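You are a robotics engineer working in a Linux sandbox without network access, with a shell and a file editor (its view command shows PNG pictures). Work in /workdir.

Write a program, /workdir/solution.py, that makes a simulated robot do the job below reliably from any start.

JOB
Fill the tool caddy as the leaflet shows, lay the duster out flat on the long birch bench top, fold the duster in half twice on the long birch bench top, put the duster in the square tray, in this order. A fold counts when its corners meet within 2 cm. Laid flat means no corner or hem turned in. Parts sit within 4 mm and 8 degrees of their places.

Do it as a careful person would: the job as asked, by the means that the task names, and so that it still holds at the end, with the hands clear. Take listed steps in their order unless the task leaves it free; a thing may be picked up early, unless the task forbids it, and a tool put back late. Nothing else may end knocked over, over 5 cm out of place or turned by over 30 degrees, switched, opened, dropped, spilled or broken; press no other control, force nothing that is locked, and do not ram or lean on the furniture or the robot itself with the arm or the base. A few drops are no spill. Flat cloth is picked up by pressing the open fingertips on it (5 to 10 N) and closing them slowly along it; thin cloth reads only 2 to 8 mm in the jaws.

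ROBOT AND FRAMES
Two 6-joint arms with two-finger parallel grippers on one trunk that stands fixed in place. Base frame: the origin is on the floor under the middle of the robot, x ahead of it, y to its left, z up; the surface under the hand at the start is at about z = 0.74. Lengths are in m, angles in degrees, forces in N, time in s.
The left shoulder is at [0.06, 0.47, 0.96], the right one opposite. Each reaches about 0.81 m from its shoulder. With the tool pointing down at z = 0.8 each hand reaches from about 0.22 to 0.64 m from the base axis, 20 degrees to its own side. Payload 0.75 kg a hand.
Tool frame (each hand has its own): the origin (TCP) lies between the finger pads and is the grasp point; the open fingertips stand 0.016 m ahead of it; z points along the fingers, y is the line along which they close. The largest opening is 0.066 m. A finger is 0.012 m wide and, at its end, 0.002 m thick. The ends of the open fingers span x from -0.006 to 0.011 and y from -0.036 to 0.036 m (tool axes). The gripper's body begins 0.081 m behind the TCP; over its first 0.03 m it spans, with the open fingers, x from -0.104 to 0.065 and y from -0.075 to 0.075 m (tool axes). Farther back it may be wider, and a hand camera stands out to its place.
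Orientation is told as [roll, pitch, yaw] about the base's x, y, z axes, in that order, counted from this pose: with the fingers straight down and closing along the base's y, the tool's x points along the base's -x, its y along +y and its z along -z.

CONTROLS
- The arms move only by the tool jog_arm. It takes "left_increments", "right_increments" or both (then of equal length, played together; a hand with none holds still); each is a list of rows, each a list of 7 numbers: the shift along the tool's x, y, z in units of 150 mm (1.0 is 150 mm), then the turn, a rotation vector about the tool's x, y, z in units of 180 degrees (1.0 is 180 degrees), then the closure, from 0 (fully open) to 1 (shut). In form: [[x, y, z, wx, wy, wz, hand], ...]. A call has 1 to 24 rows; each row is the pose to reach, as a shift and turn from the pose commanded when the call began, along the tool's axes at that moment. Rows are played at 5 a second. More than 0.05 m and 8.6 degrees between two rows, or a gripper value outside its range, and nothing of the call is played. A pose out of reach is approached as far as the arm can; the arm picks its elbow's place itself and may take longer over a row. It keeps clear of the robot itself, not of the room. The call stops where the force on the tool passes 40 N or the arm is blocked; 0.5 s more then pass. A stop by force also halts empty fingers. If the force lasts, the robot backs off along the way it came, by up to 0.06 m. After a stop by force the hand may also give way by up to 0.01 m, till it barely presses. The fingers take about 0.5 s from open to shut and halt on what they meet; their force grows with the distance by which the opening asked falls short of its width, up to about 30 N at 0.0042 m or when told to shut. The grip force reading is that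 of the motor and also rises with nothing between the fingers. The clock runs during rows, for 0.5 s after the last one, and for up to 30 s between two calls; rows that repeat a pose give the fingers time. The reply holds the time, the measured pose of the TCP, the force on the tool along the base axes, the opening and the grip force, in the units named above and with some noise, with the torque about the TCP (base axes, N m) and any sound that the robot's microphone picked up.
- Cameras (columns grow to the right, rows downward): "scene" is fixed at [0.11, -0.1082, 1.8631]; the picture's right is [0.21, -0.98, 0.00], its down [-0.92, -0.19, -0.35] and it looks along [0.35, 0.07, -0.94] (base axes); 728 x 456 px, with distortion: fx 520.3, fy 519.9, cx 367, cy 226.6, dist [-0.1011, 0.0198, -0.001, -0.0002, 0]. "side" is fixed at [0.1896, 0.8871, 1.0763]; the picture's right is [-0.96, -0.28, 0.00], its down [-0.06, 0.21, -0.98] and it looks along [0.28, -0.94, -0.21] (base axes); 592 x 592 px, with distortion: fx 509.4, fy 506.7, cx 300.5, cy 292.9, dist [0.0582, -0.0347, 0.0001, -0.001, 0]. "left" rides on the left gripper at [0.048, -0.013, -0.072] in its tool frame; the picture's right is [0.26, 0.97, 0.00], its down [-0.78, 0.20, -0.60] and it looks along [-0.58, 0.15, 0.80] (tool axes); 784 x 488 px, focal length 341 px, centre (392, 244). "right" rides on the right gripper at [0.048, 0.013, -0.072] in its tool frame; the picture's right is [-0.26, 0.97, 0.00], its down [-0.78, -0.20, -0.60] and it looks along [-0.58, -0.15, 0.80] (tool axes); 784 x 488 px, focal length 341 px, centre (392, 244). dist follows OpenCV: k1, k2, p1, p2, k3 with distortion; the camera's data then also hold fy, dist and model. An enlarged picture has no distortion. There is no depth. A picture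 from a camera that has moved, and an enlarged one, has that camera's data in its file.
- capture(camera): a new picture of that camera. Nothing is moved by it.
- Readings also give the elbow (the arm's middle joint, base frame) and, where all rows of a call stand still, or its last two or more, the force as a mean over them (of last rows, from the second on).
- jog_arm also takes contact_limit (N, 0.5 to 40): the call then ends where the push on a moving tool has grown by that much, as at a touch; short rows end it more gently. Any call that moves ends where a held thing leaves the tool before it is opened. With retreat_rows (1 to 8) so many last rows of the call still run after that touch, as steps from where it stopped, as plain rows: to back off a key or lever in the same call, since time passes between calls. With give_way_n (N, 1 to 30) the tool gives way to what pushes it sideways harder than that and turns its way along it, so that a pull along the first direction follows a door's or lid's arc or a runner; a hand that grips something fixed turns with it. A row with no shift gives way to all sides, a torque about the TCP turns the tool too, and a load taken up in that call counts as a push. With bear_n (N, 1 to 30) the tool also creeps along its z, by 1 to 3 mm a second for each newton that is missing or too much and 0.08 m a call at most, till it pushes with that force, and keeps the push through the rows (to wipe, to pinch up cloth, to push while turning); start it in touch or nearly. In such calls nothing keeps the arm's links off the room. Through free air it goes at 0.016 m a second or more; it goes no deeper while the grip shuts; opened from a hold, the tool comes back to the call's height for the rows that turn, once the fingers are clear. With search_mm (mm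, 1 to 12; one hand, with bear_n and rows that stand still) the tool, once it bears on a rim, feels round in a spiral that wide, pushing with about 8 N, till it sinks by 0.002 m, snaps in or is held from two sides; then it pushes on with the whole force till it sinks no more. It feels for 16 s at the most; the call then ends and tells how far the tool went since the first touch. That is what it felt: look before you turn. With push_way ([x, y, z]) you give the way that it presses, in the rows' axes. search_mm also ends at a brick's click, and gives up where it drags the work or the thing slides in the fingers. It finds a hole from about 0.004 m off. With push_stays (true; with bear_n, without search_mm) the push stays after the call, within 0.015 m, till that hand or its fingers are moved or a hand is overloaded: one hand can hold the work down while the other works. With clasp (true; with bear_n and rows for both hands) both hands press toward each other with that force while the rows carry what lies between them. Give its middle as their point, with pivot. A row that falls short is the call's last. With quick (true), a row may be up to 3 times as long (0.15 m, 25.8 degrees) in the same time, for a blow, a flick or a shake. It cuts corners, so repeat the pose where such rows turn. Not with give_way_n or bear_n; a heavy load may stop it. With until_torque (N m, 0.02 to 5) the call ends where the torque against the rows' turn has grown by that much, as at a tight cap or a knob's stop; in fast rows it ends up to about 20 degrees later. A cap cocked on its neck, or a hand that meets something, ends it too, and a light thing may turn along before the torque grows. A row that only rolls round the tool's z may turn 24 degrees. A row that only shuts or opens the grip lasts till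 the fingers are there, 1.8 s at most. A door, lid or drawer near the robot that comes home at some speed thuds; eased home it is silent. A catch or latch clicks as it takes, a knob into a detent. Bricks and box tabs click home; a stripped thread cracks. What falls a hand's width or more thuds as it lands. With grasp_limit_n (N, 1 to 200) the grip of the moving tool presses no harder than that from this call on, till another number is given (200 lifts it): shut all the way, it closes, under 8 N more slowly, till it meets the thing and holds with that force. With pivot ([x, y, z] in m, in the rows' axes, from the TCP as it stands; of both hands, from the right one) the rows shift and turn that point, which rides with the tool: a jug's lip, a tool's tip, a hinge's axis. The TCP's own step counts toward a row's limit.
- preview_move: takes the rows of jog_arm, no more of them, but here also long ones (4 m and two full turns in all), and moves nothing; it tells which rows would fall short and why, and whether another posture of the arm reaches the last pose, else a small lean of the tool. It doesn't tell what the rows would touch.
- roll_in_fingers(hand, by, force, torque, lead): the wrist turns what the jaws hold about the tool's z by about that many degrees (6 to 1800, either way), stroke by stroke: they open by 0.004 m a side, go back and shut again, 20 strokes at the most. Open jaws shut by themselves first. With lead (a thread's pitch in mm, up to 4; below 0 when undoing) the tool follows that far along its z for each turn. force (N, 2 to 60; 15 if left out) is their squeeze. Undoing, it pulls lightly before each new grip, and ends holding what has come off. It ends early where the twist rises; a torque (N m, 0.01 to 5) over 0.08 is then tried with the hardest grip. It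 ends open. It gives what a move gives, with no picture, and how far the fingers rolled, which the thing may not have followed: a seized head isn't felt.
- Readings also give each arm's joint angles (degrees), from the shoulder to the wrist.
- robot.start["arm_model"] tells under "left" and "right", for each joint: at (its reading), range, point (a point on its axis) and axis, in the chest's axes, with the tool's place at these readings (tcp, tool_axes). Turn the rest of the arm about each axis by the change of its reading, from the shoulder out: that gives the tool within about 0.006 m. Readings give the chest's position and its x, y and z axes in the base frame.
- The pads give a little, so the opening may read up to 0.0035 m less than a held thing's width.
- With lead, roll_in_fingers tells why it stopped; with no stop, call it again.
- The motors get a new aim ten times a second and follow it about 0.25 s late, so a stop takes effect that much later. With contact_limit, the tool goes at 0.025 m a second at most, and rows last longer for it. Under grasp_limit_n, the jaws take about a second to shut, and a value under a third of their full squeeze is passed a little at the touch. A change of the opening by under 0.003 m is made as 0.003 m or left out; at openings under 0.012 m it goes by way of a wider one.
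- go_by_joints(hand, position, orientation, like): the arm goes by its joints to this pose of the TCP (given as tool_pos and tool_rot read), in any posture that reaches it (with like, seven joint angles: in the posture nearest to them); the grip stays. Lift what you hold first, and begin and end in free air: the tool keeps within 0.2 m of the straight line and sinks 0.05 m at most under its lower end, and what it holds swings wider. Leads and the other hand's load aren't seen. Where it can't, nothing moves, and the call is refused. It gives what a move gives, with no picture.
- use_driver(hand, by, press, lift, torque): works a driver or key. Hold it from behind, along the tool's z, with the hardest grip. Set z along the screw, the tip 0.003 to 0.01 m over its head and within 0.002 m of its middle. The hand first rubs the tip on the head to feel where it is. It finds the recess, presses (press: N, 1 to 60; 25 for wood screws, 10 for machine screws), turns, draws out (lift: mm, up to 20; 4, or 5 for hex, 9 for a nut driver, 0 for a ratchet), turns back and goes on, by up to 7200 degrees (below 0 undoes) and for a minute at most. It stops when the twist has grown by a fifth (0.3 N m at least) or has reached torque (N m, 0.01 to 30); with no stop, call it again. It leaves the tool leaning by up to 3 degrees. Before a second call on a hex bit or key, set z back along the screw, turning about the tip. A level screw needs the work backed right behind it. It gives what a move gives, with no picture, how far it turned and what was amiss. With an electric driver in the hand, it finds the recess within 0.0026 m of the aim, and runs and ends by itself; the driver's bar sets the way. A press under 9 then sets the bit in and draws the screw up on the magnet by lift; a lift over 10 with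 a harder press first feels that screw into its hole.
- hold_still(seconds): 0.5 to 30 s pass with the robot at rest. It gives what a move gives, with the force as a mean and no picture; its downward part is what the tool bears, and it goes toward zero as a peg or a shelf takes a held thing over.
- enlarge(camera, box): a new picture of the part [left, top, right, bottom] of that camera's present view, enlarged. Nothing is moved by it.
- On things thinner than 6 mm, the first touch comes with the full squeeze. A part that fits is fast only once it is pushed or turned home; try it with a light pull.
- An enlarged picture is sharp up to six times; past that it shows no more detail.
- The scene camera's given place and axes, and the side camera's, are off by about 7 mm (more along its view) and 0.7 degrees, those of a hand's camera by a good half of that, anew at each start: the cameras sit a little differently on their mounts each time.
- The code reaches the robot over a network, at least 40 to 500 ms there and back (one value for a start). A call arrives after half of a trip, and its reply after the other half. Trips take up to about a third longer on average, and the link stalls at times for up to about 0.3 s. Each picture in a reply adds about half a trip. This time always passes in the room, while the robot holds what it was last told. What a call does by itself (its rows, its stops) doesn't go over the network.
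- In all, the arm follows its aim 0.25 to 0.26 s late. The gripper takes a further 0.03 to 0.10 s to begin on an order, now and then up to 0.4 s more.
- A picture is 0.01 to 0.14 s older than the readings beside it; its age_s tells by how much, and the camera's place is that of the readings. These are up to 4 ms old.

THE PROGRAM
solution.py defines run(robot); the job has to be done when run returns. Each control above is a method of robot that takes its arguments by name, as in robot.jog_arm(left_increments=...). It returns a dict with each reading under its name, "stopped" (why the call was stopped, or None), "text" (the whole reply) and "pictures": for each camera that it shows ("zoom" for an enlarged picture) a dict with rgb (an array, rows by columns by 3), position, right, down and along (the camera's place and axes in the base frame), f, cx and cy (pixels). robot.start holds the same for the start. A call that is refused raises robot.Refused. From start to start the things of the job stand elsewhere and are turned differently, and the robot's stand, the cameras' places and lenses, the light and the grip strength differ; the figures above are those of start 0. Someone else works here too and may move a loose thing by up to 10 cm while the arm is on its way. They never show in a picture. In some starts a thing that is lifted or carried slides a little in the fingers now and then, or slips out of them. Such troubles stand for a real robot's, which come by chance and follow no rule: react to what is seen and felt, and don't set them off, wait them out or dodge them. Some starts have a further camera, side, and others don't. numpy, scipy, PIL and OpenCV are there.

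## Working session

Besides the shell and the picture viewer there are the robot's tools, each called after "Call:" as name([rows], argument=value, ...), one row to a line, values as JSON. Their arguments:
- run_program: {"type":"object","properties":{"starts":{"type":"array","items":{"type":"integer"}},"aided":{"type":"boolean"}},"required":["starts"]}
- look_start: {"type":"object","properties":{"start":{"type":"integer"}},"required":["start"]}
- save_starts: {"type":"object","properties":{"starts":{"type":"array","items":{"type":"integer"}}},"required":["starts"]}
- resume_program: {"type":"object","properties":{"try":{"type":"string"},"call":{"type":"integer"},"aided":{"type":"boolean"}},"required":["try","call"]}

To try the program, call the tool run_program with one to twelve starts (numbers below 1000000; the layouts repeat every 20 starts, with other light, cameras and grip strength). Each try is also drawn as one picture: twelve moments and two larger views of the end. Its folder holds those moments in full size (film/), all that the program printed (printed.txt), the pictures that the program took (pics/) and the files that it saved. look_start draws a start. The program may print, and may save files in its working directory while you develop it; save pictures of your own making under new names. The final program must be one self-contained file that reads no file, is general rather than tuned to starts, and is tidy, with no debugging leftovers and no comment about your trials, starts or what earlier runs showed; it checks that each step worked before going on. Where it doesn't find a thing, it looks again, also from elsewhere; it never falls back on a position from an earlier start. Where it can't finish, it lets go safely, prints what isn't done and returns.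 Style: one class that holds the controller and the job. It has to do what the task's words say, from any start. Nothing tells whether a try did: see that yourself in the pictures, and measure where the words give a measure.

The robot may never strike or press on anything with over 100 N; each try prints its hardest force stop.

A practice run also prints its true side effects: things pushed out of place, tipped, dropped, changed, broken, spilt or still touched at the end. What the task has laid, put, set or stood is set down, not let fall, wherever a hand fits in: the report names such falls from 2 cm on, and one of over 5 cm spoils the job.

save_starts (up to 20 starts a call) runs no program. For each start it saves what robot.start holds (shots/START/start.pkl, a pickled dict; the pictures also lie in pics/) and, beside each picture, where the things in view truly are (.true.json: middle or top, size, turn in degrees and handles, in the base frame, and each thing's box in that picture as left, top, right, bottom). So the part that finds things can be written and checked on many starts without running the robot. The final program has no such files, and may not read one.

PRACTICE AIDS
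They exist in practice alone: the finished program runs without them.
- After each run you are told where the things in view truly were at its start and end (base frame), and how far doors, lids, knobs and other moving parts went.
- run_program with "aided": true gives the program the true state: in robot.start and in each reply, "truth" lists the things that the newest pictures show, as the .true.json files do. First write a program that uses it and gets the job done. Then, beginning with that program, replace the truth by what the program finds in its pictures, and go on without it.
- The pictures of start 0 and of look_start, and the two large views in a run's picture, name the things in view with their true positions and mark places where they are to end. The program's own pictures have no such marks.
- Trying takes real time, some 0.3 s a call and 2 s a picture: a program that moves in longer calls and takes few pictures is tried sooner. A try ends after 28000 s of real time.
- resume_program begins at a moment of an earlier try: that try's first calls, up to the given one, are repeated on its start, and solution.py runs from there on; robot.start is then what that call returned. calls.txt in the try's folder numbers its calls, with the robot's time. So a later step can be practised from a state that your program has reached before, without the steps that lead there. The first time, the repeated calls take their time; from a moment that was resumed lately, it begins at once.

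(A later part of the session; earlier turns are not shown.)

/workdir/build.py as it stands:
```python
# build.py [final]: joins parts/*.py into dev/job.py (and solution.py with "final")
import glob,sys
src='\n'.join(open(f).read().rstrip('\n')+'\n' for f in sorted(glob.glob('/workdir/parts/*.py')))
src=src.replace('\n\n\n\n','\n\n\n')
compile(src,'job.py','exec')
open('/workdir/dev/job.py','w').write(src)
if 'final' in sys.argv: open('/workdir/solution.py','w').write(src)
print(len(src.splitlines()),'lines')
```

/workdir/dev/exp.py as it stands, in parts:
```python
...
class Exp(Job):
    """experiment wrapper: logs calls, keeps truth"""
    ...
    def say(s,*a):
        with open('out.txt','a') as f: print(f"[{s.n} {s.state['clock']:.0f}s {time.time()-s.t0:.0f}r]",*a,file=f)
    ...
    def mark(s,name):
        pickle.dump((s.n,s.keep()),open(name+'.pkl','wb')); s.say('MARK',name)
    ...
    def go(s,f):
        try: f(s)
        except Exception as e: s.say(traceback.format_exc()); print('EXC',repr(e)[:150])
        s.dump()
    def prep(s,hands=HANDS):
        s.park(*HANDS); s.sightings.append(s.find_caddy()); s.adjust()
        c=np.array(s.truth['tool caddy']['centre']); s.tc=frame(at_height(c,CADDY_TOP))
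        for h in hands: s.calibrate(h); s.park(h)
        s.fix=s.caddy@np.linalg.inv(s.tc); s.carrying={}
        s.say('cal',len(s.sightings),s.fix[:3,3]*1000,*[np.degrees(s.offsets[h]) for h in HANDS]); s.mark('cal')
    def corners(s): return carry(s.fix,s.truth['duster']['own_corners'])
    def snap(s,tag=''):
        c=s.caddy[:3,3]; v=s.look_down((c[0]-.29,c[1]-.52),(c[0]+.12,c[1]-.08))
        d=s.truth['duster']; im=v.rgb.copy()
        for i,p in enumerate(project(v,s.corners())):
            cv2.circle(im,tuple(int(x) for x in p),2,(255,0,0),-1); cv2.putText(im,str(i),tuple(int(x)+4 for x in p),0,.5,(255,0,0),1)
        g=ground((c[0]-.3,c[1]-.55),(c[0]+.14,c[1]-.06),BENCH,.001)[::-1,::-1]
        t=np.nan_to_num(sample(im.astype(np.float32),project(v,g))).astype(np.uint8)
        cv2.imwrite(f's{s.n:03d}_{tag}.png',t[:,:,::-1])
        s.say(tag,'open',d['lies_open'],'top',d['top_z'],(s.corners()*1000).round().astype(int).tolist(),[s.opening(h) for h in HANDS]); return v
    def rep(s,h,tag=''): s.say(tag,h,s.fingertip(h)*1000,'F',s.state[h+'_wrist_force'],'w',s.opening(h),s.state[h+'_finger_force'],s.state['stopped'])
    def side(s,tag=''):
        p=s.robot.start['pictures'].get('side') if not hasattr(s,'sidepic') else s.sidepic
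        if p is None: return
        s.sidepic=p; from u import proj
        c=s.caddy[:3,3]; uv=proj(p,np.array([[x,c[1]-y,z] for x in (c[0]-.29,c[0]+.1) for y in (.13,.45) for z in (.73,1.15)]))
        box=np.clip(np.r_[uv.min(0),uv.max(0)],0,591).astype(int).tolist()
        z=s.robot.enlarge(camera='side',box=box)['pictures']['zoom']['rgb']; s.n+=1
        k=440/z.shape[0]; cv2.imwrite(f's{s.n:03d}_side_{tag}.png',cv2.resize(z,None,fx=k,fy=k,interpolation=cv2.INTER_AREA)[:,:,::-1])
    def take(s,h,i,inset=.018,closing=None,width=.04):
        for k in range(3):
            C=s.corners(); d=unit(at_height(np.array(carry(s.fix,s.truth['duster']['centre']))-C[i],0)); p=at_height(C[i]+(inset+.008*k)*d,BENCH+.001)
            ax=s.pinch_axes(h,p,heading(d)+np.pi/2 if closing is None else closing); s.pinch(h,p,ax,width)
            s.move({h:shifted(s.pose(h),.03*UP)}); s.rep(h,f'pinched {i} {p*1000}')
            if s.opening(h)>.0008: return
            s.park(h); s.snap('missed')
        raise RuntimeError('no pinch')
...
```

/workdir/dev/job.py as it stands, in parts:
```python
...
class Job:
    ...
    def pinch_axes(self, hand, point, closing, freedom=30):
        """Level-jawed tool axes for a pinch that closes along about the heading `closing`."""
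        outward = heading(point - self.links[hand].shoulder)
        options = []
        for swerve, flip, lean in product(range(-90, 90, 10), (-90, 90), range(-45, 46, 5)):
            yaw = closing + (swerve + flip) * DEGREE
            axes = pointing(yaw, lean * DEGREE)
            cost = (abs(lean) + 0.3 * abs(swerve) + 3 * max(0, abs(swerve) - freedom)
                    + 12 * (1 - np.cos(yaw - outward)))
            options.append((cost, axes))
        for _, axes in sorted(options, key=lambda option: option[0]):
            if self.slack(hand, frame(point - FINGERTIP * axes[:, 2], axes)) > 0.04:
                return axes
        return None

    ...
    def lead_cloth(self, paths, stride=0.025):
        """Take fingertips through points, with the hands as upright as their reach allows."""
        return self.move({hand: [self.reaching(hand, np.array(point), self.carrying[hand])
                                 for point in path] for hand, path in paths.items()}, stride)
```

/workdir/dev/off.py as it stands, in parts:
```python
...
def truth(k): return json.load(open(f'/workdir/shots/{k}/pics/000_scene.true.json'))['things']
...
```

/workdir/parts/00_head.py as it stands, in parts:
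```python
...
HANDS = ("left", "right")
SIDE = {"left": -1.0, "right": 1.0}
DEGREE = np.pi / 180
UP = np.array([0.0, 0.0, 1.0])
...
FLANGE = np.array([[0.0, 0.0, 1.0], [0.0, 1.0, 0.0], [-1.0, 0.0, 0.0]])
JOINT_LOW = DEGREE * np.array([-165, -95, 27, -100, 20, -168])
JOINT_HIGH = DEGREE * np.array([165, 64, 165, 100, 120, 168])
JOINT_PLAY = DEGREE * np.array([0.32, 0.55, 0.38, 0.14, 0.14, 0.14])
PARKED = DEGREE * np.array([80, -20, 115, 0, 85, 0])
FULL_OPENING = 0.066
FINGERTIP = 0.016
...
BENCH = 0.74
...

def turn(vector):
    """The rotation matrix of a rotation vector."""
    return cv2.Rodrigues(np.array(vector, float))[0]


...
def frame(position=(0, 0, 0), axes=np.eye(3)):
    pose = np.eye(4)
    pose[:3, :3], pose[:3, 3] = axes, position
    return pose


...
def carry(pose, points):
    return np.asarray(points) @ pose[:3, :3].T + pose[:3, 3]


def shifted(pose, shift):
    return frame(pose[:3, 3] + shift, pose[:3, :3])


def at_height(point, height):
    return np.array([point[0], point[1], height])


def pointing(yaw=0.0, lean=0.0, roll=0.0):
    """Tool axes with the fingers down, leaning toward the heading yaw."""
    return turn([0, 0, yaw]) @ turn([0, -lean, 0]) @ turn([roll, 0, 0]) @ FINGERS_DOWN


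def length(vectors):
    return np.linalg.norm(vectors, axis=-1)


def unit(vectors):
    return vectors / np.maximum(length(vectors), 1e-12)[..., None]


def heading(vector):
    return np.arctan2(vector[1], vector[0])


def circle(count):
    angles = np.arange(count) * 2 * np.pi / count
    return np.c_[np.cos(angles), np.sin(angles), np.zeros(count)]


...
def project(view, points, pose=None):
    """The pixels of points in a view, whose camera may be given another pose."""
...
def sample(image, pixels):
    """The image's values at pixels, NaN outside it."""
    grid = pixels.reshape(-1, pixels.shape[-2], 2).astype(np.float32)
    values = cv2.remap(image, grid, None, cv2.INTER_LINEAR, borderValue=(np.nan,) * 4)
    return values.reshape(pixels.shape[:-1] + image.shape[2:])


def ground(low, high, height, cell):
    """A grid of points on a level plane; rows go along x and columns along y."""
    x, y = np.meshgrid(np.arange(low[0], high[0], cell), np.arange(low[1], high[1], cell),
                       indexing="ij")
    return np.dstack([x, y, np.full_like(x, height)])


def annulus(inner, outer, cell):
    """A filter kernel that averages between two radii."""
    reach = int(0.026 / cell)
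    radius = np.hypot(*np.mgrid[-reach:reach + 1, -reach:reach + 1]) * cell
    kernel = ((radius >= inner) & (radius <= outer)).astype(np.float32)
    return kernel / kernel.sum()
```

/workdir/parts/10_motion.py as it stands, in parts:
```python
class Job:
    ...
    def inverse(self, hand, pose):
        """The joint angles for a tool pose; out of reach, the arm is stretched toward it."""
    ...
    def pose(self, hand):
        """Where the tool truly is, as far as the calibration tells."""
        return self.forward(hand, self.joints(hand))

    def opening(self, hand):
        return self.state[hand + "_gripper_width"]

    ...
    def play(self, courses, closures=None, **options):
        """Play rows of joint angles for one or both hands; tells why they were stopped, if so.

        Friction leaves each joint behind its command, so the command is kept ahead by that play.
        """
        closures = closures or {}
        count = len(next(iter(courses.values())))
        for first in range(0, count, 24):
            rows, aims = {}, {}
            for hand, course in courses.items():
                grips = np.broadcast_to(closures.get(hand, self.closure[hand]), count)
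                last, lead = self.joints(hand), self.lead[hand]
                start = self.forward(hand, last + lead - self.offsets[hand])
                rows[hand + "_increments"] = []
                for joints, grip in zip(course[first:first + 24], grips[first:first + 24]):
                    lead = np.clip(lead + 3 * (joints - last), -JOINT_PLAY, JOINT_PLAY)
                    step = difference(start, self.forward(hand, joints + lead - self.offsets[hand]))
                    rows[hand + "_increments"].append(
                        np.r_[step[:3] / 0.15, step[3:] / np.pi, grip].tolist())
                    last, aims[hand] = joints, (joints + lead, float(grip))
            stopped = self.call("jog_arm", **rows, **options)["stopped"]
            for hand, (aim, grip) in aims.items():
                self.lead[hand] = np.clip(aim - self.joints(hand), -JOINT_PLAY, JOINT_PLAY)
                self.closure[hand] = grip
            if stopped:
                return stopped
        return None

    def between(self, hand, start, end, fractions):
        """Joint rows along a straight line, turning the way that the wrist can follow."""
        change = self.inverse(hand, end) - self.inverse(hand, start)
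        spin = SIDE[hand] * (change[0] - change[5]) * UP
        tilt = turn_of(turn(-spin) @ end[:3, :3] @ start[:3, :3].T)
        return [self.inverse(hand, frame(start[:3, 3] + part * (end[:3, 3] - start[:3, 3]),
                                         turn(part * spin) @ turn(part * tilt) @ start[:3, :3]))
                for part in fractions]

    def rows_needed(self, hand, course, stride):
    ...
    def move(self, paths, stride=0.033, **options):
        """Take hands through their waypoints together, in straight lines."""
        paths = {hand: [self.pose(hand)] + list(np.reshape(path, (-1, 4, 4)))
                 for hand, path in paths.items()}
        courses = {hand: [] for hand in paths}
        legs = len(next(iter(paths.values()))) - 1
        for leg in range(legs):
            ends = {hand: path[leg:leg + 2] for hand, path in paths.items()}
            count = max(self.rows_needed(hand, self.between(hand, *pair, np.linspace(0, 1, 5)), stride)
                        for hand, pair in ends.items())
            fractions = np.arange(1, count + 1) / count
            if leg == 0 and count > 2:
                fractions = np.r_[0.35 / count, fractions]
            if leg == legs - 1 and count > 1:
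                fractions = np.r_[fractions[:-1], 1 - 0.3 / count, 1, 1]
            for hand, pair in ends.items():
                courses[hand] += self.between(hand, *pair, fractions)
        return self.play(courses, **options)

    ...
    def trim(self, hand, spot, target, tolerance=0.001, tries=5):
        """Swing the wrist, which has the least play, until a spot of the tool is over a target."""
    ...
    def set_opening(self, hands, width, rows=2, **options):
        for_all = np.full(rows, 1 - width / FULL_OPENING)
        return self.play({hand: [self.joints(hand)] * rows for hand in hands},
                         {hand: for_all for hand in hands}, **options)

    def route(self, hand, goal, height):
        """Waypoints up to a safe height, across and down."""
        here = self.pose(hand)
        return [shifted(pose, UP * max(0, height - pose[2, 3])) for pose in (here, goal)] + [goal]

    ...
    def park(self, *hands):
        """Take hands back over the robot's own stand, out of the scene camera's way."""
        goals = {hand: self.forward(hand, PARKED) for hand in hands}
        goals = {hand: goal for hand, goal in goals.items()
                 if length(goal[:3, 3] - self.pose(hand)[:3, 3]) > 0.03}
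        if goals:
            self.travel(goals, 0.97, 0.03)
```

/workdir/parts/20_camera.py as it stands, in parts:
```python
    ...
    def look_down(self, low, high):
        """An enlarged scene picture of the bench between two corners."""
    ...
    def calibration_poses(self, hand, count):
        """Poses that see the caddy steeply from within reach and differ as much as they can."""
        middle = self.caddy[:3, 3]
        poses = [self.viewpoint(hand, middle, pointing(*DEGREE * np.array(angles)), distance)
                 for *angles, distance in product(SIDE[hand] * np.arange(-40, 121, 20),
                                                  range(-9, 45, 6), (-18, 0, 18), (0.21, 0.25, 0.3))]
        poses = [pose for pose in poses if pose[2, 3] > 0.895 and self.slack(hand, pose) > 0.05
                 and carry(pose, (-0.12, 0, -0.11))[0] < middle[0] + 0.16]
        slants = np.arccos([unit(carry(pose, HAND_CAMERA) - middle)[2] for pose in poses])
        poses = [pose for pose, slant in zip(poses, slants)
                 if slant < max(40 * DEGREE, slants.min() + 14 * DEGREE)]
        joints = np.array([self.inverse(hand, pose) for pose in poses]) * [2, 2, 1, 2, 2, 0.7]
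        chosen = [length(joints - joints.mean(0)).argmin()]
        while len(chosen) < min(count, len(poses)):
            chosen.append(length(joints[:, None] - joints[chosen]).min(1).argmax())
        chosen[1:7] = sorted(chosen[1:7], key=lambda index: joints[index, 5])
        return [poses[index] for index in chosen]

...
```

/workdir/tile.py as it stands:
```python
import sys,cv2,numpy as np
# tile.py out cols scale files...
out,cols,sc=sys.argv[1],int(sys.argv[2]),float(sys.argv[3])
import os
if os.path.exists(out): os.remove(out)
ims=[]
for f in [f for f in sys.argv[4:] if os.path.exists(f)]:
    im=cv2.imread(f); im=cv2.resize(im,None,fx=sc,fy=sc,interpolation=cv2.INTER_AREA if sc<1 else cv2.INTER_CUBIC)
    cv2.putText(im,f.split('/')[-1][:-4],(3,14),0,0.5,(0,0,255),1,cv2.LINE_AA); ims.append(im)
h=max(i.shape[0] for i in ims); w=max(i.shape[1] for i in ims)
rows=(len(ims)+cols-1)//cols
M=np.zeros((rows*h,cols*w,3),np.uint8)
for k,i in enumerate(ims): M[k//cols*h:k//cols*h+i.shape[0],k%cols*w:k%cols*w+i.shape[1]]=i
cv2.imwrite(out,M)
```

```bash
cd /workdir
python - <<'EOF'
p='/workdir/parts/00_head.py'; s=open(p).read()
s=s.replace("[-165, -95, 27, -100, 20, -168]","[-165, -95, 34, -100, 20, -168]")
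s=s.replace("JOINT_PLAY = DEGREE * np.array([0.32, 0.55, 0.38, 0.14, 0.14, 0.14])","JOINT_PLAY = DEGREE * np.array([[-0.3, -0.75, -0.4, -0.14, -0.14, -0.14],\n                                [0.3, 0.5, 0.3, 0.14, 0.14, 0.14]])\nJOINT_GIVE = 0.42 * DEGREE")
open(p,'w').write(s)
p='/workdir/parts/10_motion.py'; s=open(p).read()
s=s.replace("lead = np.clip(lead + 3 * (joints - last), -JOINT_PLAY, JOINT_PLAY)","lead = np.clip(lead + 3 * (joints - last), np.minimum(lead, JOINT_PLAY[0]),\n                                   np.maximum(lead, JOINT_PLAY[1]))")
s=s.replace('''                self.lead[hand] = np.clip(aim - self.joints(hand), -JOINT_PLAY, JOINT_PLAY)
''','''                self.lead[hand] = np.clip(aim - self.joints(hand), *JOINT_PLAY) * (not stopped)
                self.lead[hand][1:3] = self.strain(hand)
''')
s=s.replace('''    def between(self''','''    def strain(self, hand):
        """How far the shoulder's and elbow's commands lead the joints, judged by the force."""
        links, joints = self.links[hand], self.joints(hand)
        waist = turn([0, 0, SIDE[hand] * joints[0]])
        elbow = links.shoulder + links.upper * waist @ turn([0, joints[1] + links.crook, 0]) @ UP
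        levers = carry(self.pose(hand), -links.hand * UP) - [links.shoulder, elbow]
        return -JOINT_GIVE * np.cross(levers, self.state[hand + "_wrist_force"]) @ waist[:, 1]

    def eased(self, hand, pose, pivot=0.0, margin=-0.04):
        """The pose, tilted outward about a point of the tool's axis until it is within reach."""
        point = carry(pose, pivot * UP)
        hinge = np.cross(unit(at_height(point - self.links[hand].shoulder, 0)), UP)
        best = (-np.inf, pose)
        for tilt in range(80):
            axes = turn(hinge * tilt * DEGREE) @ pose[:3, :3]
            tilted = frame(point - pivot * axes[:, 2], axes)
            slack = self.slack(hand, tilted)
            if slack > best[0]:
                best = (slack, tilted)
            if slack > margin:
                break
        return best[1]

    def between(self''')
s=s.replace('''        return [self.inverse(hand, frame(start[:3, 3] + part * (end[:3, 3] - start[:3, 3]),
                                         turn(part * spin) @ turn(part * tilt) @ start[:3, :3]))
                for part in fractions]
''','''        margin = min(-0.04, self.slack(hand, start, end) - 0.01)
        poses = [frame(start[:3, 3] + part * (end[:3, 3] - start[:3, 3]),
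                       turn(part * spin) @ turn(part * tilt) @ start[:3, :3]) for part in fractions]
        return [self.inverse(hand, self.eased(hand, pose, margin=margin)) for pose in poses]
''')
s=s.replace("np.linspace(0, 1, 5)","np.linspace(0, 1, 7)")
s=s.replace("return [shifted(pose, UP * max(0, height - pose[2, 3])) for pose in (here, goal)] + [goal]","return [self.eased(hand, shifted(pose, UP * max(0, height - pose[2, 3])))\n                for pose in (here, goal)] + [goal]")
open(p,'w').write(s)
p='/workdir/parts/20_camera.py'; s=open(p).read()
s=s.replace("self.slack(hand, pose) > 0.05","self.slack(hand, pose) > 0.03")
open(p,'w').write(s)
p='/workdir/parts/00_head.py'; s=open(p).read()
s=s.replace('''

def turn(vector)''','''DUSTER = 0.27


def turn(vector)''',1)
open(p,'w').write(s)
EOF
cat > parts/50_cloth_moves.py <<'EOF'
    # ---- Seeing and handling cloth ----

    def see_cloth(self):
        """The duster's outline on the bench, and the tips that stick out of it."""
        self.park(*HANDS)
        cell = 0.001
        low, high = self.area.middle[:2] - (0.22, 0.27), self.area.middle[:2] + (0.28, 0.27)
        view = self.look_down(low, high)
        grid = ground(low, high, BENCH + 0.003, cell)
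        blue = np.nan_to_num(sample(view.shades, project(view, grid))[..., 1])
        bench, yellow = np.median(blue[(blue < -0.15) & (blue > -0.65)]), np.percentile(blue, 3)
        labels, _ = ndimage.label(ndimage.binary_opening(blue < (bench + yellow) / 2, iterations=2))
        mask = ndimage.binary_fill_holes(labels == np.bincount(labels[labels > 0]).argmax())
        contour = max(cv2.findContours(np.uint8(mask), cv2.RETR_EXTERNAL, cv2.CHAIN_APPROX_NONE)[0],
                      key=len)[:, 0, ::-1]
        outline, inside = grid[tuple(contour.T)], grid[mask]
        cover = cv2.filter2D(np.float32(mask), -1, annulus(0, 0.025, cell))[tuple(contour.T)]
        cover = ndimage.gaussian_filter1d(cover, 2, mode="wrap")
        tips = []
        for index in np.flatnonzero((cover == ndimage.minimum_filter1d(cover, 41, mode="wrap"))
                                    & (cover < 0.44)):
            near = inside[length(inside - outline[index]) < 0.03]
            tips.append(Record(point=outline[index], angle=360 * cover[index],
                               inward=unit(near.mean(0) - outline[index])))
        return Record(view=view, outline=outline, inside=inside, tips=tips, middle=inside.mean(0),
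                      size=len(inside) * cell ** 2)

    def fingertip(self, hand):
        return carry(self.pose(hand), FINGERTIP * UP)

    def pinch_axes(self, hand, point, closing, freedom=30):
        """Level-jawed tool axes for a pinch that closes along about the heading `closing`."""
        outward = heading(point - self.links[hand].shoulder)
        options = []
        for swerve, flip, lean in product(range(-90, 90, 10), (-90, 90), range(-45, 46, 5)):
            yaw = closing + (swerve + flip) * DEGREE
            cost = (abs(lean) + 0.3 * abs(swerve) + 3 * max(0, abs(swerve) - freedom)
                    + 12 * (1 - np.cos(yaw - outward)))
            options.append((cost, yaw, lean * DEGREE))
        for _, yaw, lean in sorted(options):
            axes = pointing(yaw, lean)
            if self.slack(hand, frame(point - FINGERTIP * axes[:, 2], axes)) > 0.03:
                return axes
        return None

    def pinch(self, hand, point, axes, width=0.04, force=6):
        """Press the open fingertips on the cloth, close them along it, and lift it a little."""
        low = frame(point - FINGERTIP * axes[:, 2], axes)
        self.closure[hand] = 1 - width / FULL_OPENING
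        self.move({hand: self.route(hand, shifted(low, 0.05 * UP), 0.87)})
        self.move({hand: shifted(low, 0.012 * UP)}, stride=0.015)
        self.trim(hand, FINGERTIP * UP, point, 0.002, 2)
        self.move({hand: shifted(self.pose(hand), UP * (BENCH - 0.003 - self.fingertip(hand)[2]))},
                  stride=0.008)
        closing = np.r_[[self.closure[hand]] * 4, np.linspace(self.closure[hand], 1, 9), 1]
        if self.play({hand: [self.joints(hand)] * len(closing)}, {hand: closing}, bear_n=force,
                     push_way=(-axes[2]).tolist()):
            self.set_opening([hand], 0, 3)
        self.move({hand: shifted(self.pose(hand), 0.02 * UP)})
        self.yaws[hand] = heading(-axes[:, 0])
        return self.opening(hand) > 0.0008

    def pinch_tip(self, hand, tip, inset=0.016):
        point = tip.point + inset * tip.inward
        axes = self.pinch_axes(hand, point, heading(tip.inward) + np.pi / 2)
        return axes is not None and self.pinch(hand, point, axes)

    def lead_cloth(self, paths, stride=0.025, **options):
        """Take fingertips through points, with the hands as upright as their reach allows."""
        return self.move({hand: [self.eased(hand, frame(point + FINGERTIP * UP,
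                                                        pointing(self.yaws[hand])), FINGERTIP, 0.1)
                                 for point in path] for hand, path in paths.items()}, stride, **options)

    def let_go(self, *hands, width=0.03):
        self.set_opening(hands, width, 3)
        self.move({hand: shifted(self.pose(hand), 0.07 * UP) for hand in hands})

    def spot(self, ahead, left, height):
        """A point over the free part of the bench, counted from its middle."""
        return self.area.middle + (ahead, left, height)

    def lead_pair(self, path, span, **options):
        """Take the two hands, `span` apart, through (ahead, height) points."""
        shift = -max(0.0, span / 2 - 0.125)
        return self.lead_cloth({hand: [self.spot(ahead, shift - SIDE[hand] * span / 2, height)
                                       for ahead, height in path] for hand in HANDS}, **options)

    def drag_out(self, tip):
        """Let the duster hang from one tip and lay it out behind that tip."""
        if not self.pinch_tip("right", tip):
            return False
        here = self.fingertip("right")
        self.yaws["right"] = 0.0
        self.lead_cloth({"right": [here + 0.12 * UP, self.spot(0.12, -0.1, 0.41),
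                                   self.spot(0.19, -0.14, 0.40), self.spot(0.13, -0.1, 0.35),
                                   self.spot(-0.08, 0.07, 0.05), self.spot(-0.115, 0.1, 0.012)]})
        self.let_go("right")
        return True

    def stretch(self, span):
        """Widen the hands until the cloth between them is taut; tells how far apart they are."""
        for span in np.arange(span, 0.4, 0.015):
            self.lead_pair([(0.0, 0.32)], span)
            apart = self.fingertip("left") - self.fingertip("right")
            pull = np.subtract(self.state["right_wrist_force"], self.state["left_wrist_force"])
            self.say('stretch', round(span, 3), round(length(apart), 3), round(pull @ unit(apart) / 2, 1))
            if span - length(apart) > 0.014:
                break
        return length(apart)

    def spread(self, left, right):
        """Hold the duster taut by two tips and lay it down by drawing it toward the robot."""
        if not (self.pinch_tip("left", left) and self.pinch_tip("right", right)):
            self.let_go(*HANDS)
            return None
        span = length(self.fingertip("left") - self.fingertip("right")) - 0.01
        self.lead_cloth({hand: [self.fingertip(hand) + 0.1 * UP] for hand in HANDS})
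        self.yaws = {hand: SIDE[hand] * 25 * DEGREE for hand in HANDS}
        self.lead_pair([(0.0, 0.32)], span)
        span = self.stretch(span + 0.015)
        self.side('hang')
        self.lead_pair([(0.17, 0.29), (0.14, 0.24), (-0.08, 0.035), (-0.12, 0.008)], span)
        self.let_go(*HANDS)
        return span
EOF
python build.py
python - <<'EOF'
p='/workdir/dev/exp.py'; s=open(p).read()
a=s.index('    def snap(s'); b=s.index('    def rep(s')
s=s[:a]+'''    def see_cloth(s):
        c=super().see_cloth(); s.draw(c.view,'see',c); return c
    def snap(s,tag=''):
        m=s.area.middle; v=s.look_down(m[:2]-.22,m[:2]+.22); s.draw(v,tag)
    def draw(s,v,tag,c=None):
        m=s.area.middle; lo,hi=m[:2]-(.19,.22),m[:2]+(.25,.22); g=ground(lo,hi,BENCH+.003,.001)[::-1,::-1]
        t=np.ascontiguousarray(np.nan_to_num(sample(v.rgb.astype(np.float32),project(v,g))).astype(np.uint8))
        px=lambda p:(int((g[0,0,1]-p[1])*1000),int((g[0,0,0]-p[0])*1000))
        if c:
            for q in c.tips: cv2.line(t,px(q.point),px(q.point+.016*q.inward),(0,0,255),1); cv2.putText(t,str(int(q.angle)),px(q.point-.012*q.inward),0,.45,(0,0,255),1)
        msg=[tag,c and round(c.size/DUSTER**2,2)]
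        if 'duster' in s.truth:
            d=s.truth['duster']
            for i,p in enumerate(s.corners()): cv2.circle(t,px(p),2,(255,0,0),-1); cv2.putText(t,str(i),px(p-[.004,.004,0]),0,.5,(255,0,0),1)
            msg+=['open',d['lies_open'],'top',d['top_z'],((s.corners()-m)*1000).round().astype(int).tolist()]
        cv2.imwrite(f's{s.n:03d}_{tag}.png',t[:,:,::-1]); s.say(*msg)
'''+s[b:]
s=s.replace("s.carrying={}","s.yaws={}; c=s.caddy[:3,3]; s.area=Record(middle=np.array([c[0]-.105,c[1]-.285,BENCH]))")
s=s[:s.index('    def take(s')]
s=s.replace("k=440/z.shape[0];","k=440/max(z.shape);")
open(p,'w').write(s)
EOF
cat > solution.py <<'EOF'
import sys; sys.path.insert(0,'/workdir/dev')
from exp import *
def main(s):
    s.prep(); c=s.see_cloth(); anchor=None
    for i in range(3):
        tip=max(c.tips,key=lambda t:length(t.point-(c.middle if anchor is None else anchor.point))-t.angle*.0003)
        ok=s.drag_out(tip); c=s.see_cloth()
        if not ok: continue
        anchor=min(c.tips,key=lambda t:length(t.point-s.spot(-.125,.11,0)))
        L=length(c.outline-anchor.point).max(); s.say('length',L)
        if L>.335: break
    for i in range(3):
        anchor=min(c.tips,key=lambda t:length(t.point-s.spot(-.13,.13,0)))
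        if i==0: other=min(c.tips,key=lambda t:abs(length(t.point-anchor.point)-.28))
        else: other=max([t for t in c.tips if length(t.point-anchor.point)<.3],key=lambda t:t.point[0])
        span=s.spread(anchor,other); s.say('span',span); c=s.see_cloth()
        if c.size>.93*DUSTER**2: break
    s.mark('flat')
def run(robot): Exp(robot).go(main)
EOF
```

```text
696 lines
```

Call:
run_program(starts=[0,7,9,15], aided=true)

```text
start 0: the program ran to its end; ended at 77 s after 42 calls; force stops 0; side effects: duster is still touched; picture: runs/011_start0/film.png
truly, at the start (base frame, m): parts tube middle [0.394, 0.044, 0.783], turned 16.0 degrees; parts tube middle [0.456, 0.061, 0.783], turned 40.0 degrees; parts tube middle [0.456, 0.205, 0.783], turned 17.0 degrees; parts tube middle [0.387, 0.169, 0.783], turned -112.0 degrees; gear oil dropper middle [0.342, 0.16, 0.789], turned -168.0 degrees; round pin punch middle [0.43, 0.13, 0.791], turned -90.0 degrees; duster middle [0.494, -0.188, 0.756], its own corners [[0.578, -0.139, 0.741], [0.59, -0.223, 0.748], [0.405, -0.196, 0.741], [0.432, -0.128, 0.741]], 27% lying open; long birch bench top top [0.67, -0.16, 0.74], turned -90.0 degrees; square tray top [0.413, -0.469, 0.744], turned -93.0 degrees; tool caddy middle [0.535, 0.13, 0.766], turned -90.0 degrees; caddy board middle [0.45, 0.13, 0.744], turned -90.0 degrees
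truly, at the end (base frame, m): parts tube middle [0.394, 0.044, 0.783], turned 16.0 degrees; parts tube middle [0.456, 0.061, 0.783], turned 40.0 degrees; parts tube middle [0.456, 0.205, 0.783], turned 17.0 degrees; parts tube middle [0.387, 0.169, 0.783], turned -112.0 degrees; gear oil dropper middle [0.342, 0.16, 0.789], turned -168.0 degrees; round pin punch middle [0.43, 0.13, 0.791], turned -90.0 degrees; duster middle [0.494, -0.189, 0.757], its own corners [[0.586, -0.14, 0.741], [0.597, -0.224, 0.772], [0.405, -0.196, 0.741], [0.432, -0.128, 0.741]], 26% lying open; long birch bench top top [0.67, -0.16, 0.74], turned -90.0 degrees; square tray top [0.413, -0.469, 0.744], turned -93.0 degrees; square tray middle [0.413, -0.469, 0.752], turned -93.0 degrees; caddy leaflet middle [0.856, -0.034, 0.873], turned -97.0 degrees; tool caddy middle [0.535, 0.13, 0.766], turned -90.0 degrees; caddy board middle [0.45, 0.13, 0.744], turned -90.0 degrees
EXC Refused('row 1 steps farther than a row can; nothing moved')

start 7: the program ran to its end; ended at 81 s after 43 calls; force stops 0; side effects: duster is still touched; picture: runs/011_start7/film.png
truly, at the start (base frame, m): parts tube middle [0.443, 0.181, 0.783], turned -153.0 degrees; parts tube middle [0.352, 0.246, 0.783], turned -158.0 degrees; parts tube middle [0.395, 0.219, 0.783], turned -91.0 degrees; parts tube middle [0.331, 0.319, 0.783], turned -7.0 degrees; gear oil dropper middle [0.426, 0.307, 0.789], turned 170.0 degrees; round pin punch middle [0.43, 0.23, 0.791], turned -90.0 degrees; duster middle [0.395, -0.046, 0.755], its own corners [[0.454, 0.007, 0.741], [0.491, -0.063, 0.749], [0.304, -0.065, 0.741], [0.346, 0.037, 0.741]], 27% lying open; long birch bench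 top top [0.67, -0.06, 0.74], turned -90.0 degrees; square tray top [0.403, -0.341, 0.744], turned -84.0 degrees; caddy board middle [0.45, 0.23, 0.744], turned -90.0 degrees; tool caddy middle [0.535, 0.23, 0.766], turned -90.0 degrees; square tray middle [0.403, -0.341, 0.752], turned -84.0 degrees
truly, at the end (base frame, m): parts tube middle [0.443, 0.181, 0.783], turned -153.0 degrees; parts tube middle [0.352, 0.246, 0.783], turned -158.0 degrees; parts tube middle [0.395, 0.219, 0.783], turned -91.0 degrees; parts tube middle [0.331, 0.319, 0.783], turned -7.0 degrees; gear oil dropper middle [0.426, 0.307, 0.789], turned 170.0 degrees; round pin punch middle [0.43, 0.23, 0.791], turned -90.0 degrees; duster middle [0.396, -0.047, 0.755], its own corners [[0.463, 0.008, 0.741], [0.493, -0.063, 0.76], [0.304, -0.065, 0.741], [0.346, 0.037, 0.741]], 27% lying open; long birch bench top top [0.67, -0.06, 0.74], turned -90.0 degrees; square tray top [0.403, -0.341, 0.744], turned -84.0 degrees; caddy board middle [0.45, 0.23, 0.744], turned -90.0 degrees; tool caddy middle [0.535, 0.23, 0.766], turned -90.0 degrees; square tray middle [0.403, -0.341, 0.752], turned -84.0 degrees; caddy leaflet middle [0.849, 0.059, 0.873], turned -85.0 degrees
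EXC Refused('row 1 steps farther than a row can; nothing moved')

start 9: the program ran to its end; ended at 187 s after 80 calls; force stops 0; side effects: duster is still touched; picture: runs/011_start9/film.png
truly, at the start (base frame, m): parts tube middle [0.403, 0.04, 0.783], turned 117.0 degrees; parts tube middle [0.352, -0.028, 0.783], turned 76.0 degrees; parts tube middle [0.428, 0.165, 0.783], turned -90.0 degrees; parts tube middle [0.362, 0.103, 0.783], turned -80.0 degrees; gear oil dropper middle [0.345, 0.16, 0.789], turned -90.0 degrees; round pin punch middle [0.43, 0.08, 0.791], turned -90.0 degrees; duster middle [0.467, -0.222, 0.756], its own corners [[0.545, -0.196, 0.741], [0.555, -0.277, 0.752], [0.388, -0.206, 0.741], [0.409, -0.164, 0.742]], 24% lying open; long birch bench top top [0.67, -0.21, 0.74], turned -90.0 degrees; square tray top [0.421, -0.509, 0.744], turned -84.0 degrees; caddy board middle [0.45, 0.08, 0.744], turned -90.0 degrees; tool caddy middle [0.535, 0.08, 0.766], turned -90.0 degrees
truly, at the end (base frame, m): parts tube middle [0.403, 0.04, 0.783], turned 117.0 degrees; parts tube middle [0.352, -0.028, 0.783], turned 76.0 degrees; parts tube middle [0.428, 0.165, 0.783], turned -90.0 degrees; parts tube middle [0.362, 0.103, 0.783], turned -80.0 degrees; gear oil dropper middle [0.345, 0.16, 0.789], turned -90.0 degrees; round pin punch middle [0.43, 0.08, 0.791], turned -90.0 degrees; duster middle [0.367, -0.2, 0.75], its own corners [[0.332, -0.117, 0.767], [0.417, -0.2, 0.742], [0.462, -0.314, 0.741], [0.377, -0.171, 0.746]], 37% lying open; long birch bench top top [0.67, -0.21, 0.74], turned -90.0 degrees; square tray top [0.421, -0.509, 0.744], turned -84.0 degrees; caddy board middle [0.45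, 0.08, 0.744], turned -90.0 degrees; tool caddy middle [0.535, 0.08, 0.766], turned -90.0 degrees; square tray middle [0.421, -0.509, 0.752], turned -84.0 degrees
EXC Refused('row 1 steps farther than a row can; nothing moved')

start 15: the program ran to its end; ended at 221 s after 80 calls; force stops 0; side effects: duster is still touched; picture: runs/011_start15/film.png
truly, at the start (base frame, m): parts tube middle [0.342, 0.026, 0.783], turned 41.0 degrees; parts tube middle [0.408, 0.056, 0.783], turned 52.0 degrees; parts tube middle [0.397, 0.187, 0.783], turned 45.0 degrees; parts tube middle [0.336, 0.124, 0.783], turned -142.0 degrees; gear oil dropper middle [0.306, 0.189, 0.789], turned 144.0 degrees; round pin punch middle [0.38, 0.13, 0.791], turned -90.0 degrees; duster middle [0.373, -0.152, 0.756], its own corners [[0.437, -0.13, 0.741], [0.472, -0.191, 0.754], [0.26, -0.169, 0.741], [0.294, -0.119, 0.746]], 25% lying open; long birch bench top top [0.62, -0.16, 0.74], turned -90.0 degrees; square tray top [0.384, -0.467, 0.744], turned -90.0 degrees; tool caddy middle [0.485, 0.13, 0.766], turned -90.0 degrees; caddy board middle [0.4, 0.13, 0.744], turned -90.0 degrees
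truly, at the end (base frame, m): parts tube middle [0.342, 0.026, 0.783], turned 41.0 degrees; parts tube middle [0.408, 0.056, 0.783], turned 52.0 degrees; parts tube middle [0.397, 0.187, 0.783], turned 45.0 degrees; parts tube middle [0.336, 0.124, 0.783], turned -142.0 degrees; gear oil dropper middle [0.306, 0.189, 0.789], turned 144.0 degrees; round pin punch middle [0.38, 0.13, 0.791], turned -90.0 degrees; duster middle [0.377, -0.177, 0.752], its own corners [[0.454, -0.177, 0.748], [0.418, -0.315, 0.741], [0.48, -0.153, 0.741], [0.266, -0.036, 0.744]], 34% lying open; long birch bench top top [0.62, -0.16, 0.74], turned -90.0 degrees; square tray top [0.384, -0.467, 0.744], turned -90.0 degrees; caddy board middle [0.4, 0.13, 0.744], turned -90.0 degrees; tool caddy middle [0.485, 0.13, 0.766], turned -90.0 degrees; square tray middle [0.384, -0.467, 0.752], turned -90.0 degrees
EXC Refused('row 1 steps farther than a row can; nothing moved')
```

```bash
cd /workdir && for k in 0 7 9 15; do grep -v -e MARK -e ' cal ' runs/011_start$k/out.txt | cut -c1-160; done; python tile.py v/a.png 7 0.55 runs/011_start{0,7,9,15}/s[0-9]*see.png
```

```text
[36 61s 63r] see 0.27 open 0.27 top 0.801 [[149, 16, 1], [162, -68, 8], [-23, -42, 1], [3, 27, 1]]
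[41 77s 89r] Traceback (most recent call last):
  File "/workdir/dev/exp.py", line 32, in go
    try: f(s)
         ~^^^
  File "solution.py", line 7, in main
    ok=s.drag_out(tip); c=s.see_cloth()
  File "/workdir/dev/job.py", line 662, in drag_out
    if not self.pinch_tip("right", tip):
           ~~~~~~~~~~~~~~^^^^^^^^^^^^^^
  File "/workdir/dev/job.py", line 638, in pinch_tip
    return axes is not None and self.pinch(hand, point, axes)
                                ~~~~~~~~~~^^^^^^^^^^^^^^^^^^^
  File "/workdir/dev/job.py", line 631, in pinch
    self.move({hand: shifted(self.pose(hand), 0.02 * UP)})
    ~~~~~~~~~^^^^^^^^^^^^^^^^^^^^^^^^^^^^^^^^^^^^^^^^^^^^^
  File "/workdir/dev/job.py", line 319, in move
    return self.play(courses, **options)
           ~~~~~~~~~^^^^^^^^^^^^^^^^^^^^
  File "/workdir/dev/job.py", line 254, in play
    stopped = self.call("jog_arm", **rows, **options)["stopped"]
              ~~~~~~~~~^^^^^^^^^^^^^^^^^^^^^^^^^^^^^^
  File "/workdir/dev/exp.py", line 15, in call
    r=super().call(control,**kw); s.n+=1; s.note(r)
  File "/workdir/dev/job.py", line 228, in call
    reply = getattr(self.robot, control)(**arguments)
           ~~~~~~~~~~~~^^
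Refused: row 1 steps farther than a row can; nothing moved

[38 63s 65r] see 0.14 open 0.27 top 0.792 [[21, 63, 1], [58, -7, 9], [-129, -7, 1], [-86, 94, 1]]
[42 80s 101r] Traceback (most recent call last):
  File "/workdir/dev/exp.py", line 32, in go
    try: f(s)
         ~^^^
  File "solution.py", line 7, in main
    ok=s.drag_out(tip); c=s.see_cloth()
  File "/workdir/dev/job.py", line 662, in drag_out
    if not self.pinch_tip("right", tip):
           ~~~~~~~~~~~~~~^^^^^^^^^^^^^^
  File "/workdir/dev/job.py", line 638, in pinch_tip
    return axes is not None and self.pinch(hand, point, axes)
                                ~~~~~~~~~~^^^^^^^^^^^^^^^^^^^
  File "/workdir/dev/job.py", line 631, in pinch
    self.move({hand: shifted(self.pose(hand), 0.02 * UP)})
    ~~~~~~~~~^^^^^^^^^^^^^^^^^^^^^^^^^^^^^^^^^^^^^^^^^^^^^
  File "/workdir/dev/job.py", line 319, in move
    return self.play(courses, **options)
           ~~~~~~~~~^^^^^^^^^^^^^^^^^^^^
  File "/workdir/dev/job.py", line 254, in play
    stopped = self.call("jog_arm", **rows, **options)["stopped"]
              ~~~~~~~~~^^^^^^^^^^^^^^^^^^^^^^^^^^^^^^
  File "/workdir/dev/exp.py", line 15, in call
    r=super().call(control,**kw); s.n+=1; s.note(r)
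  File "/workdir/dev/job.py", line 228, in call
    reply = getattr(self.robot, control)(**arguments)
           ~~~~~~~~~~~~^^
Refused: row 1 steps farther than a row can; nothing moved

[37 63s 63r] see 0.22 open 0.24 top 0.797 [[115, 9, 1], [125, -72, 12], [-42, -1, 1], [-21, 41, 2]]
[50 99s 149r] see 0.3 open 0.3 top 0.788 [[-135, 104, 1], [-53, 45, 6], [24, -60, 1], [-79, 33, 4]]
[50 99s 149r] length 0.23400213674238127
[61 136s 219r] see 0.32 open 0.31 top 0.774 [[-13, -79, 12], [19, -7, 1], [-76, 140, 2], [-16, 21, 8]]
[61 136s 219r] length 0.2440184419260153
[74 173s 291r] see 0.41 open 0.38 top 0.777 [[-89, 90, 11], [-13, 5, 2], [32, -109, 1], [-51, 34, 5]]
[74 173s 291r] length 0.25837376027762593
[79 187s 315r] Traceback (most recent call last):
  File "/workdir/dev/exp.py", line 32, in go
    try: f(s)
         ~^^^
  File "solution.py", line 16, in main
    span=s.spread(anchor,other); s.say('span',span); c=s.see_cloth()
  File "/workdir/dev/job.py", line 685, in spread
    if not (self.pinch_tip("left", left) and self.pinch_tip("right", right)):
            ~~~~~~~~~~~~~~^^^^^^^^^^^^^^
  File "/workdir/dev/job.py", line 638, in pinch_tip
    return axes is not None and self.pinch(hand, point, axes)
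                                ~~~~~~~~~~^^^^^^^^^^^^^^^^^^^
  File "/workdir/dev/job.py", line 631, in pinch
    self.move({hand: shifted(self.pose(hand), 0.02 * UP)})
    ~~~~~~~~~^^^^^^^^^^^^^^^^^^^^^^^^^^^^^^^^^^^^^^^^^^^^^
  File "/workdir/dev/job.py", line 319, in move
    return self.play(courses, **options)
           ~~~~~~~~~^^^^^^^^^^^^^^^^^^^^
  File "/workdir/dev/job.py", line 254, in play
    stopped = self.call("jog_arm", **rows, **options)["stopped"]
              ~~~~~~~~~^^^^^^^^^^^^^^^^^^^^^^^^^^^^^^
  File "/workdir/dev/exp.py", line 15, in call
    r=super().call(control,**kw); s.n+=1; s.note(r)
  File "/workdir/dev/job.py", line 228, in call
    reply = getattr(self.robot, control)(**arguments)
           ~~~~~~~~~~~~^^
Refused: row 1 steps farther than a row can; nothing moved

[38 77s 74r] see 0.2 open 0.25 top 0.792 [[57, 25, 1], [92, -36, 14], [-120, -14, 1], [-86, 36, 6]]
[50 123s 208r] see 0.44 open 0.39 top 0.778 [[-79, -13, 1], [-157, 127, 14], [-9, -52, 1], [121, -22, 1]]
[50 123s 208r] length 0.3121602152741444
[60 151s 243r] see 0.45 open 0.4 top 0.777 [[-79, -13, 1], [-155, 129, 13], [-10, -54, 1], [135, -17, 1]]
[75 198s 318r] see 0.38 open 0.35 top 0.778 [[77, -21, 6], [38, -160, 1], [100, 2, 1], [-116, 115, 14]]
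[75 198s 318r] length 0.31679804292324815
[79 220s 365r] Traceback (most recent call last):
  File "/workdir/dev/exp.py", line 32, in go
    try: f(s)
         ~^^^
  File "solution.py", line 16, in main
    span=s.spread(anchor,other); s.say('span',span); c=s.see_cloth()
  File "/workdir/dev/job.py", line 685, in spread
    if not (self.pinch_tip("left", left) and self.pinch_tip("right", right)):
            ~~~~~~~~~~~~~~^^^^^^^^^^^^^^
  File "/workdir/dev/job.py", line 638, in pinch_tip
    return axes is not None and self.pinch(hand, point, axes)
                                ~~~~~~~~~~^^^^^^^^^^^^^^^^^^^
  File "/workdir/dev/job.py", line 631, in pinch
    self.move({hand: shifted(self.pose(hand), 0.02 * UP)})
    ~~~~~~~~~^^^^^^^^^^^^^^^^^^^^^^^^^^^^^^^^^^^^^^^^^^^^^
  File "/workdir/dev/job.py", line 319, in move
    return self.play(courses, **options)
           ~~~~~~~~~^^^^^^^^^^^^^^^^^^^^
  File "/workdir/dev/job.py", line 254, in play
    stopped = self.call("jog_arm", **rows, **options)["stopped"]
              ~~~~~~~~~^^^^^^^^^^^^^^^^^^^^^^^^^^^^^^
  File "/workdir/dev/exp.py", line 15, in call
    r=super().call(control,**kw); s.n+=1; s.note(r)
  File "/workdir/dev/job.py", line 228, in call
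    reply = getattr(self.robot, control)(**arguments)
           ~~~~~~~~~~~~^^
Refused: row 1 steps farther than a row can; nothing moved
```

View /workdir/v/a.png

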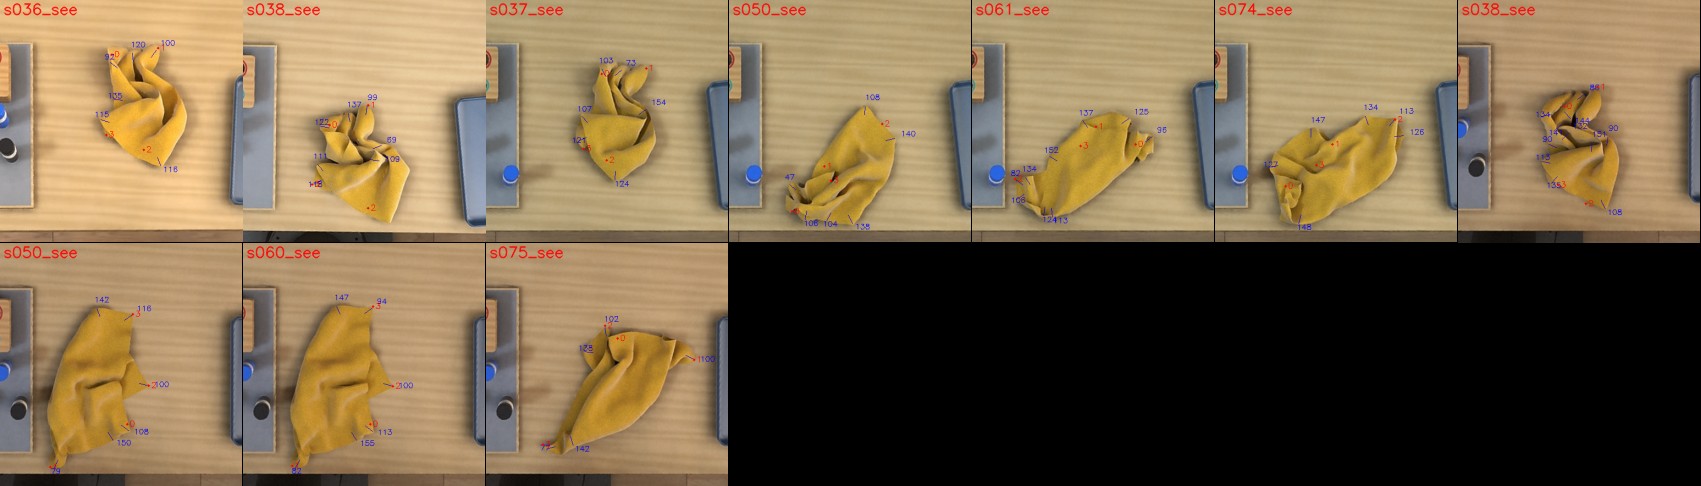

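```bash
cd /workdir && sed -i 's/s.say(traceback.format_exc())/s.say(" < ".join(f"{f.name}:{f.lineno}" for f in traceback.extract_tb(e.__traceback__)[::-1][:7]),repr(e))/' dev/exp.py; ls runs/011_start9/film; cat runs/011_start9/calls.txt | sed -n 37,62p | tr '\n' ';'
```

```text
00_0s.png
01_15s.png
02_26s.png
03_47s.png
04_59s.png
05_78s.png
06_90s.png
07_106s.png
08_123s.png
09_145s.png
10_166s.png
11_187s.png
37 63.1 s enlarge;38 68.8 s jog_arm;39 70.2 s jog_arm;40 72.0 s jog_arm;41 73.3 s jog_arm;42 77.9 s jog_arm;43 78.7 s jog_arm;44 84.1 s jog_arm;45 89.5 s jog_arm;46 90.9 s jog_arm;47 92.2 s jog_arm;48 94.0 s jog_arm;49 99.0 s jog_arm;50 99.1 s enlarge;51 104.0 s jog_arm;52 105.8 s jog_arm;53 107.6 s jog_arm;54 116.0 s jog_arm;55 117.2 s jog_arm;56 122.7 s jog_arm;57 128.1 s jog_arm;58 129.5 s jog_arm;59 131.3 s jog_arm;60 136.4 s jog_arm;61 136.4 s enlarge;62 141.9 s jog_arm;
```

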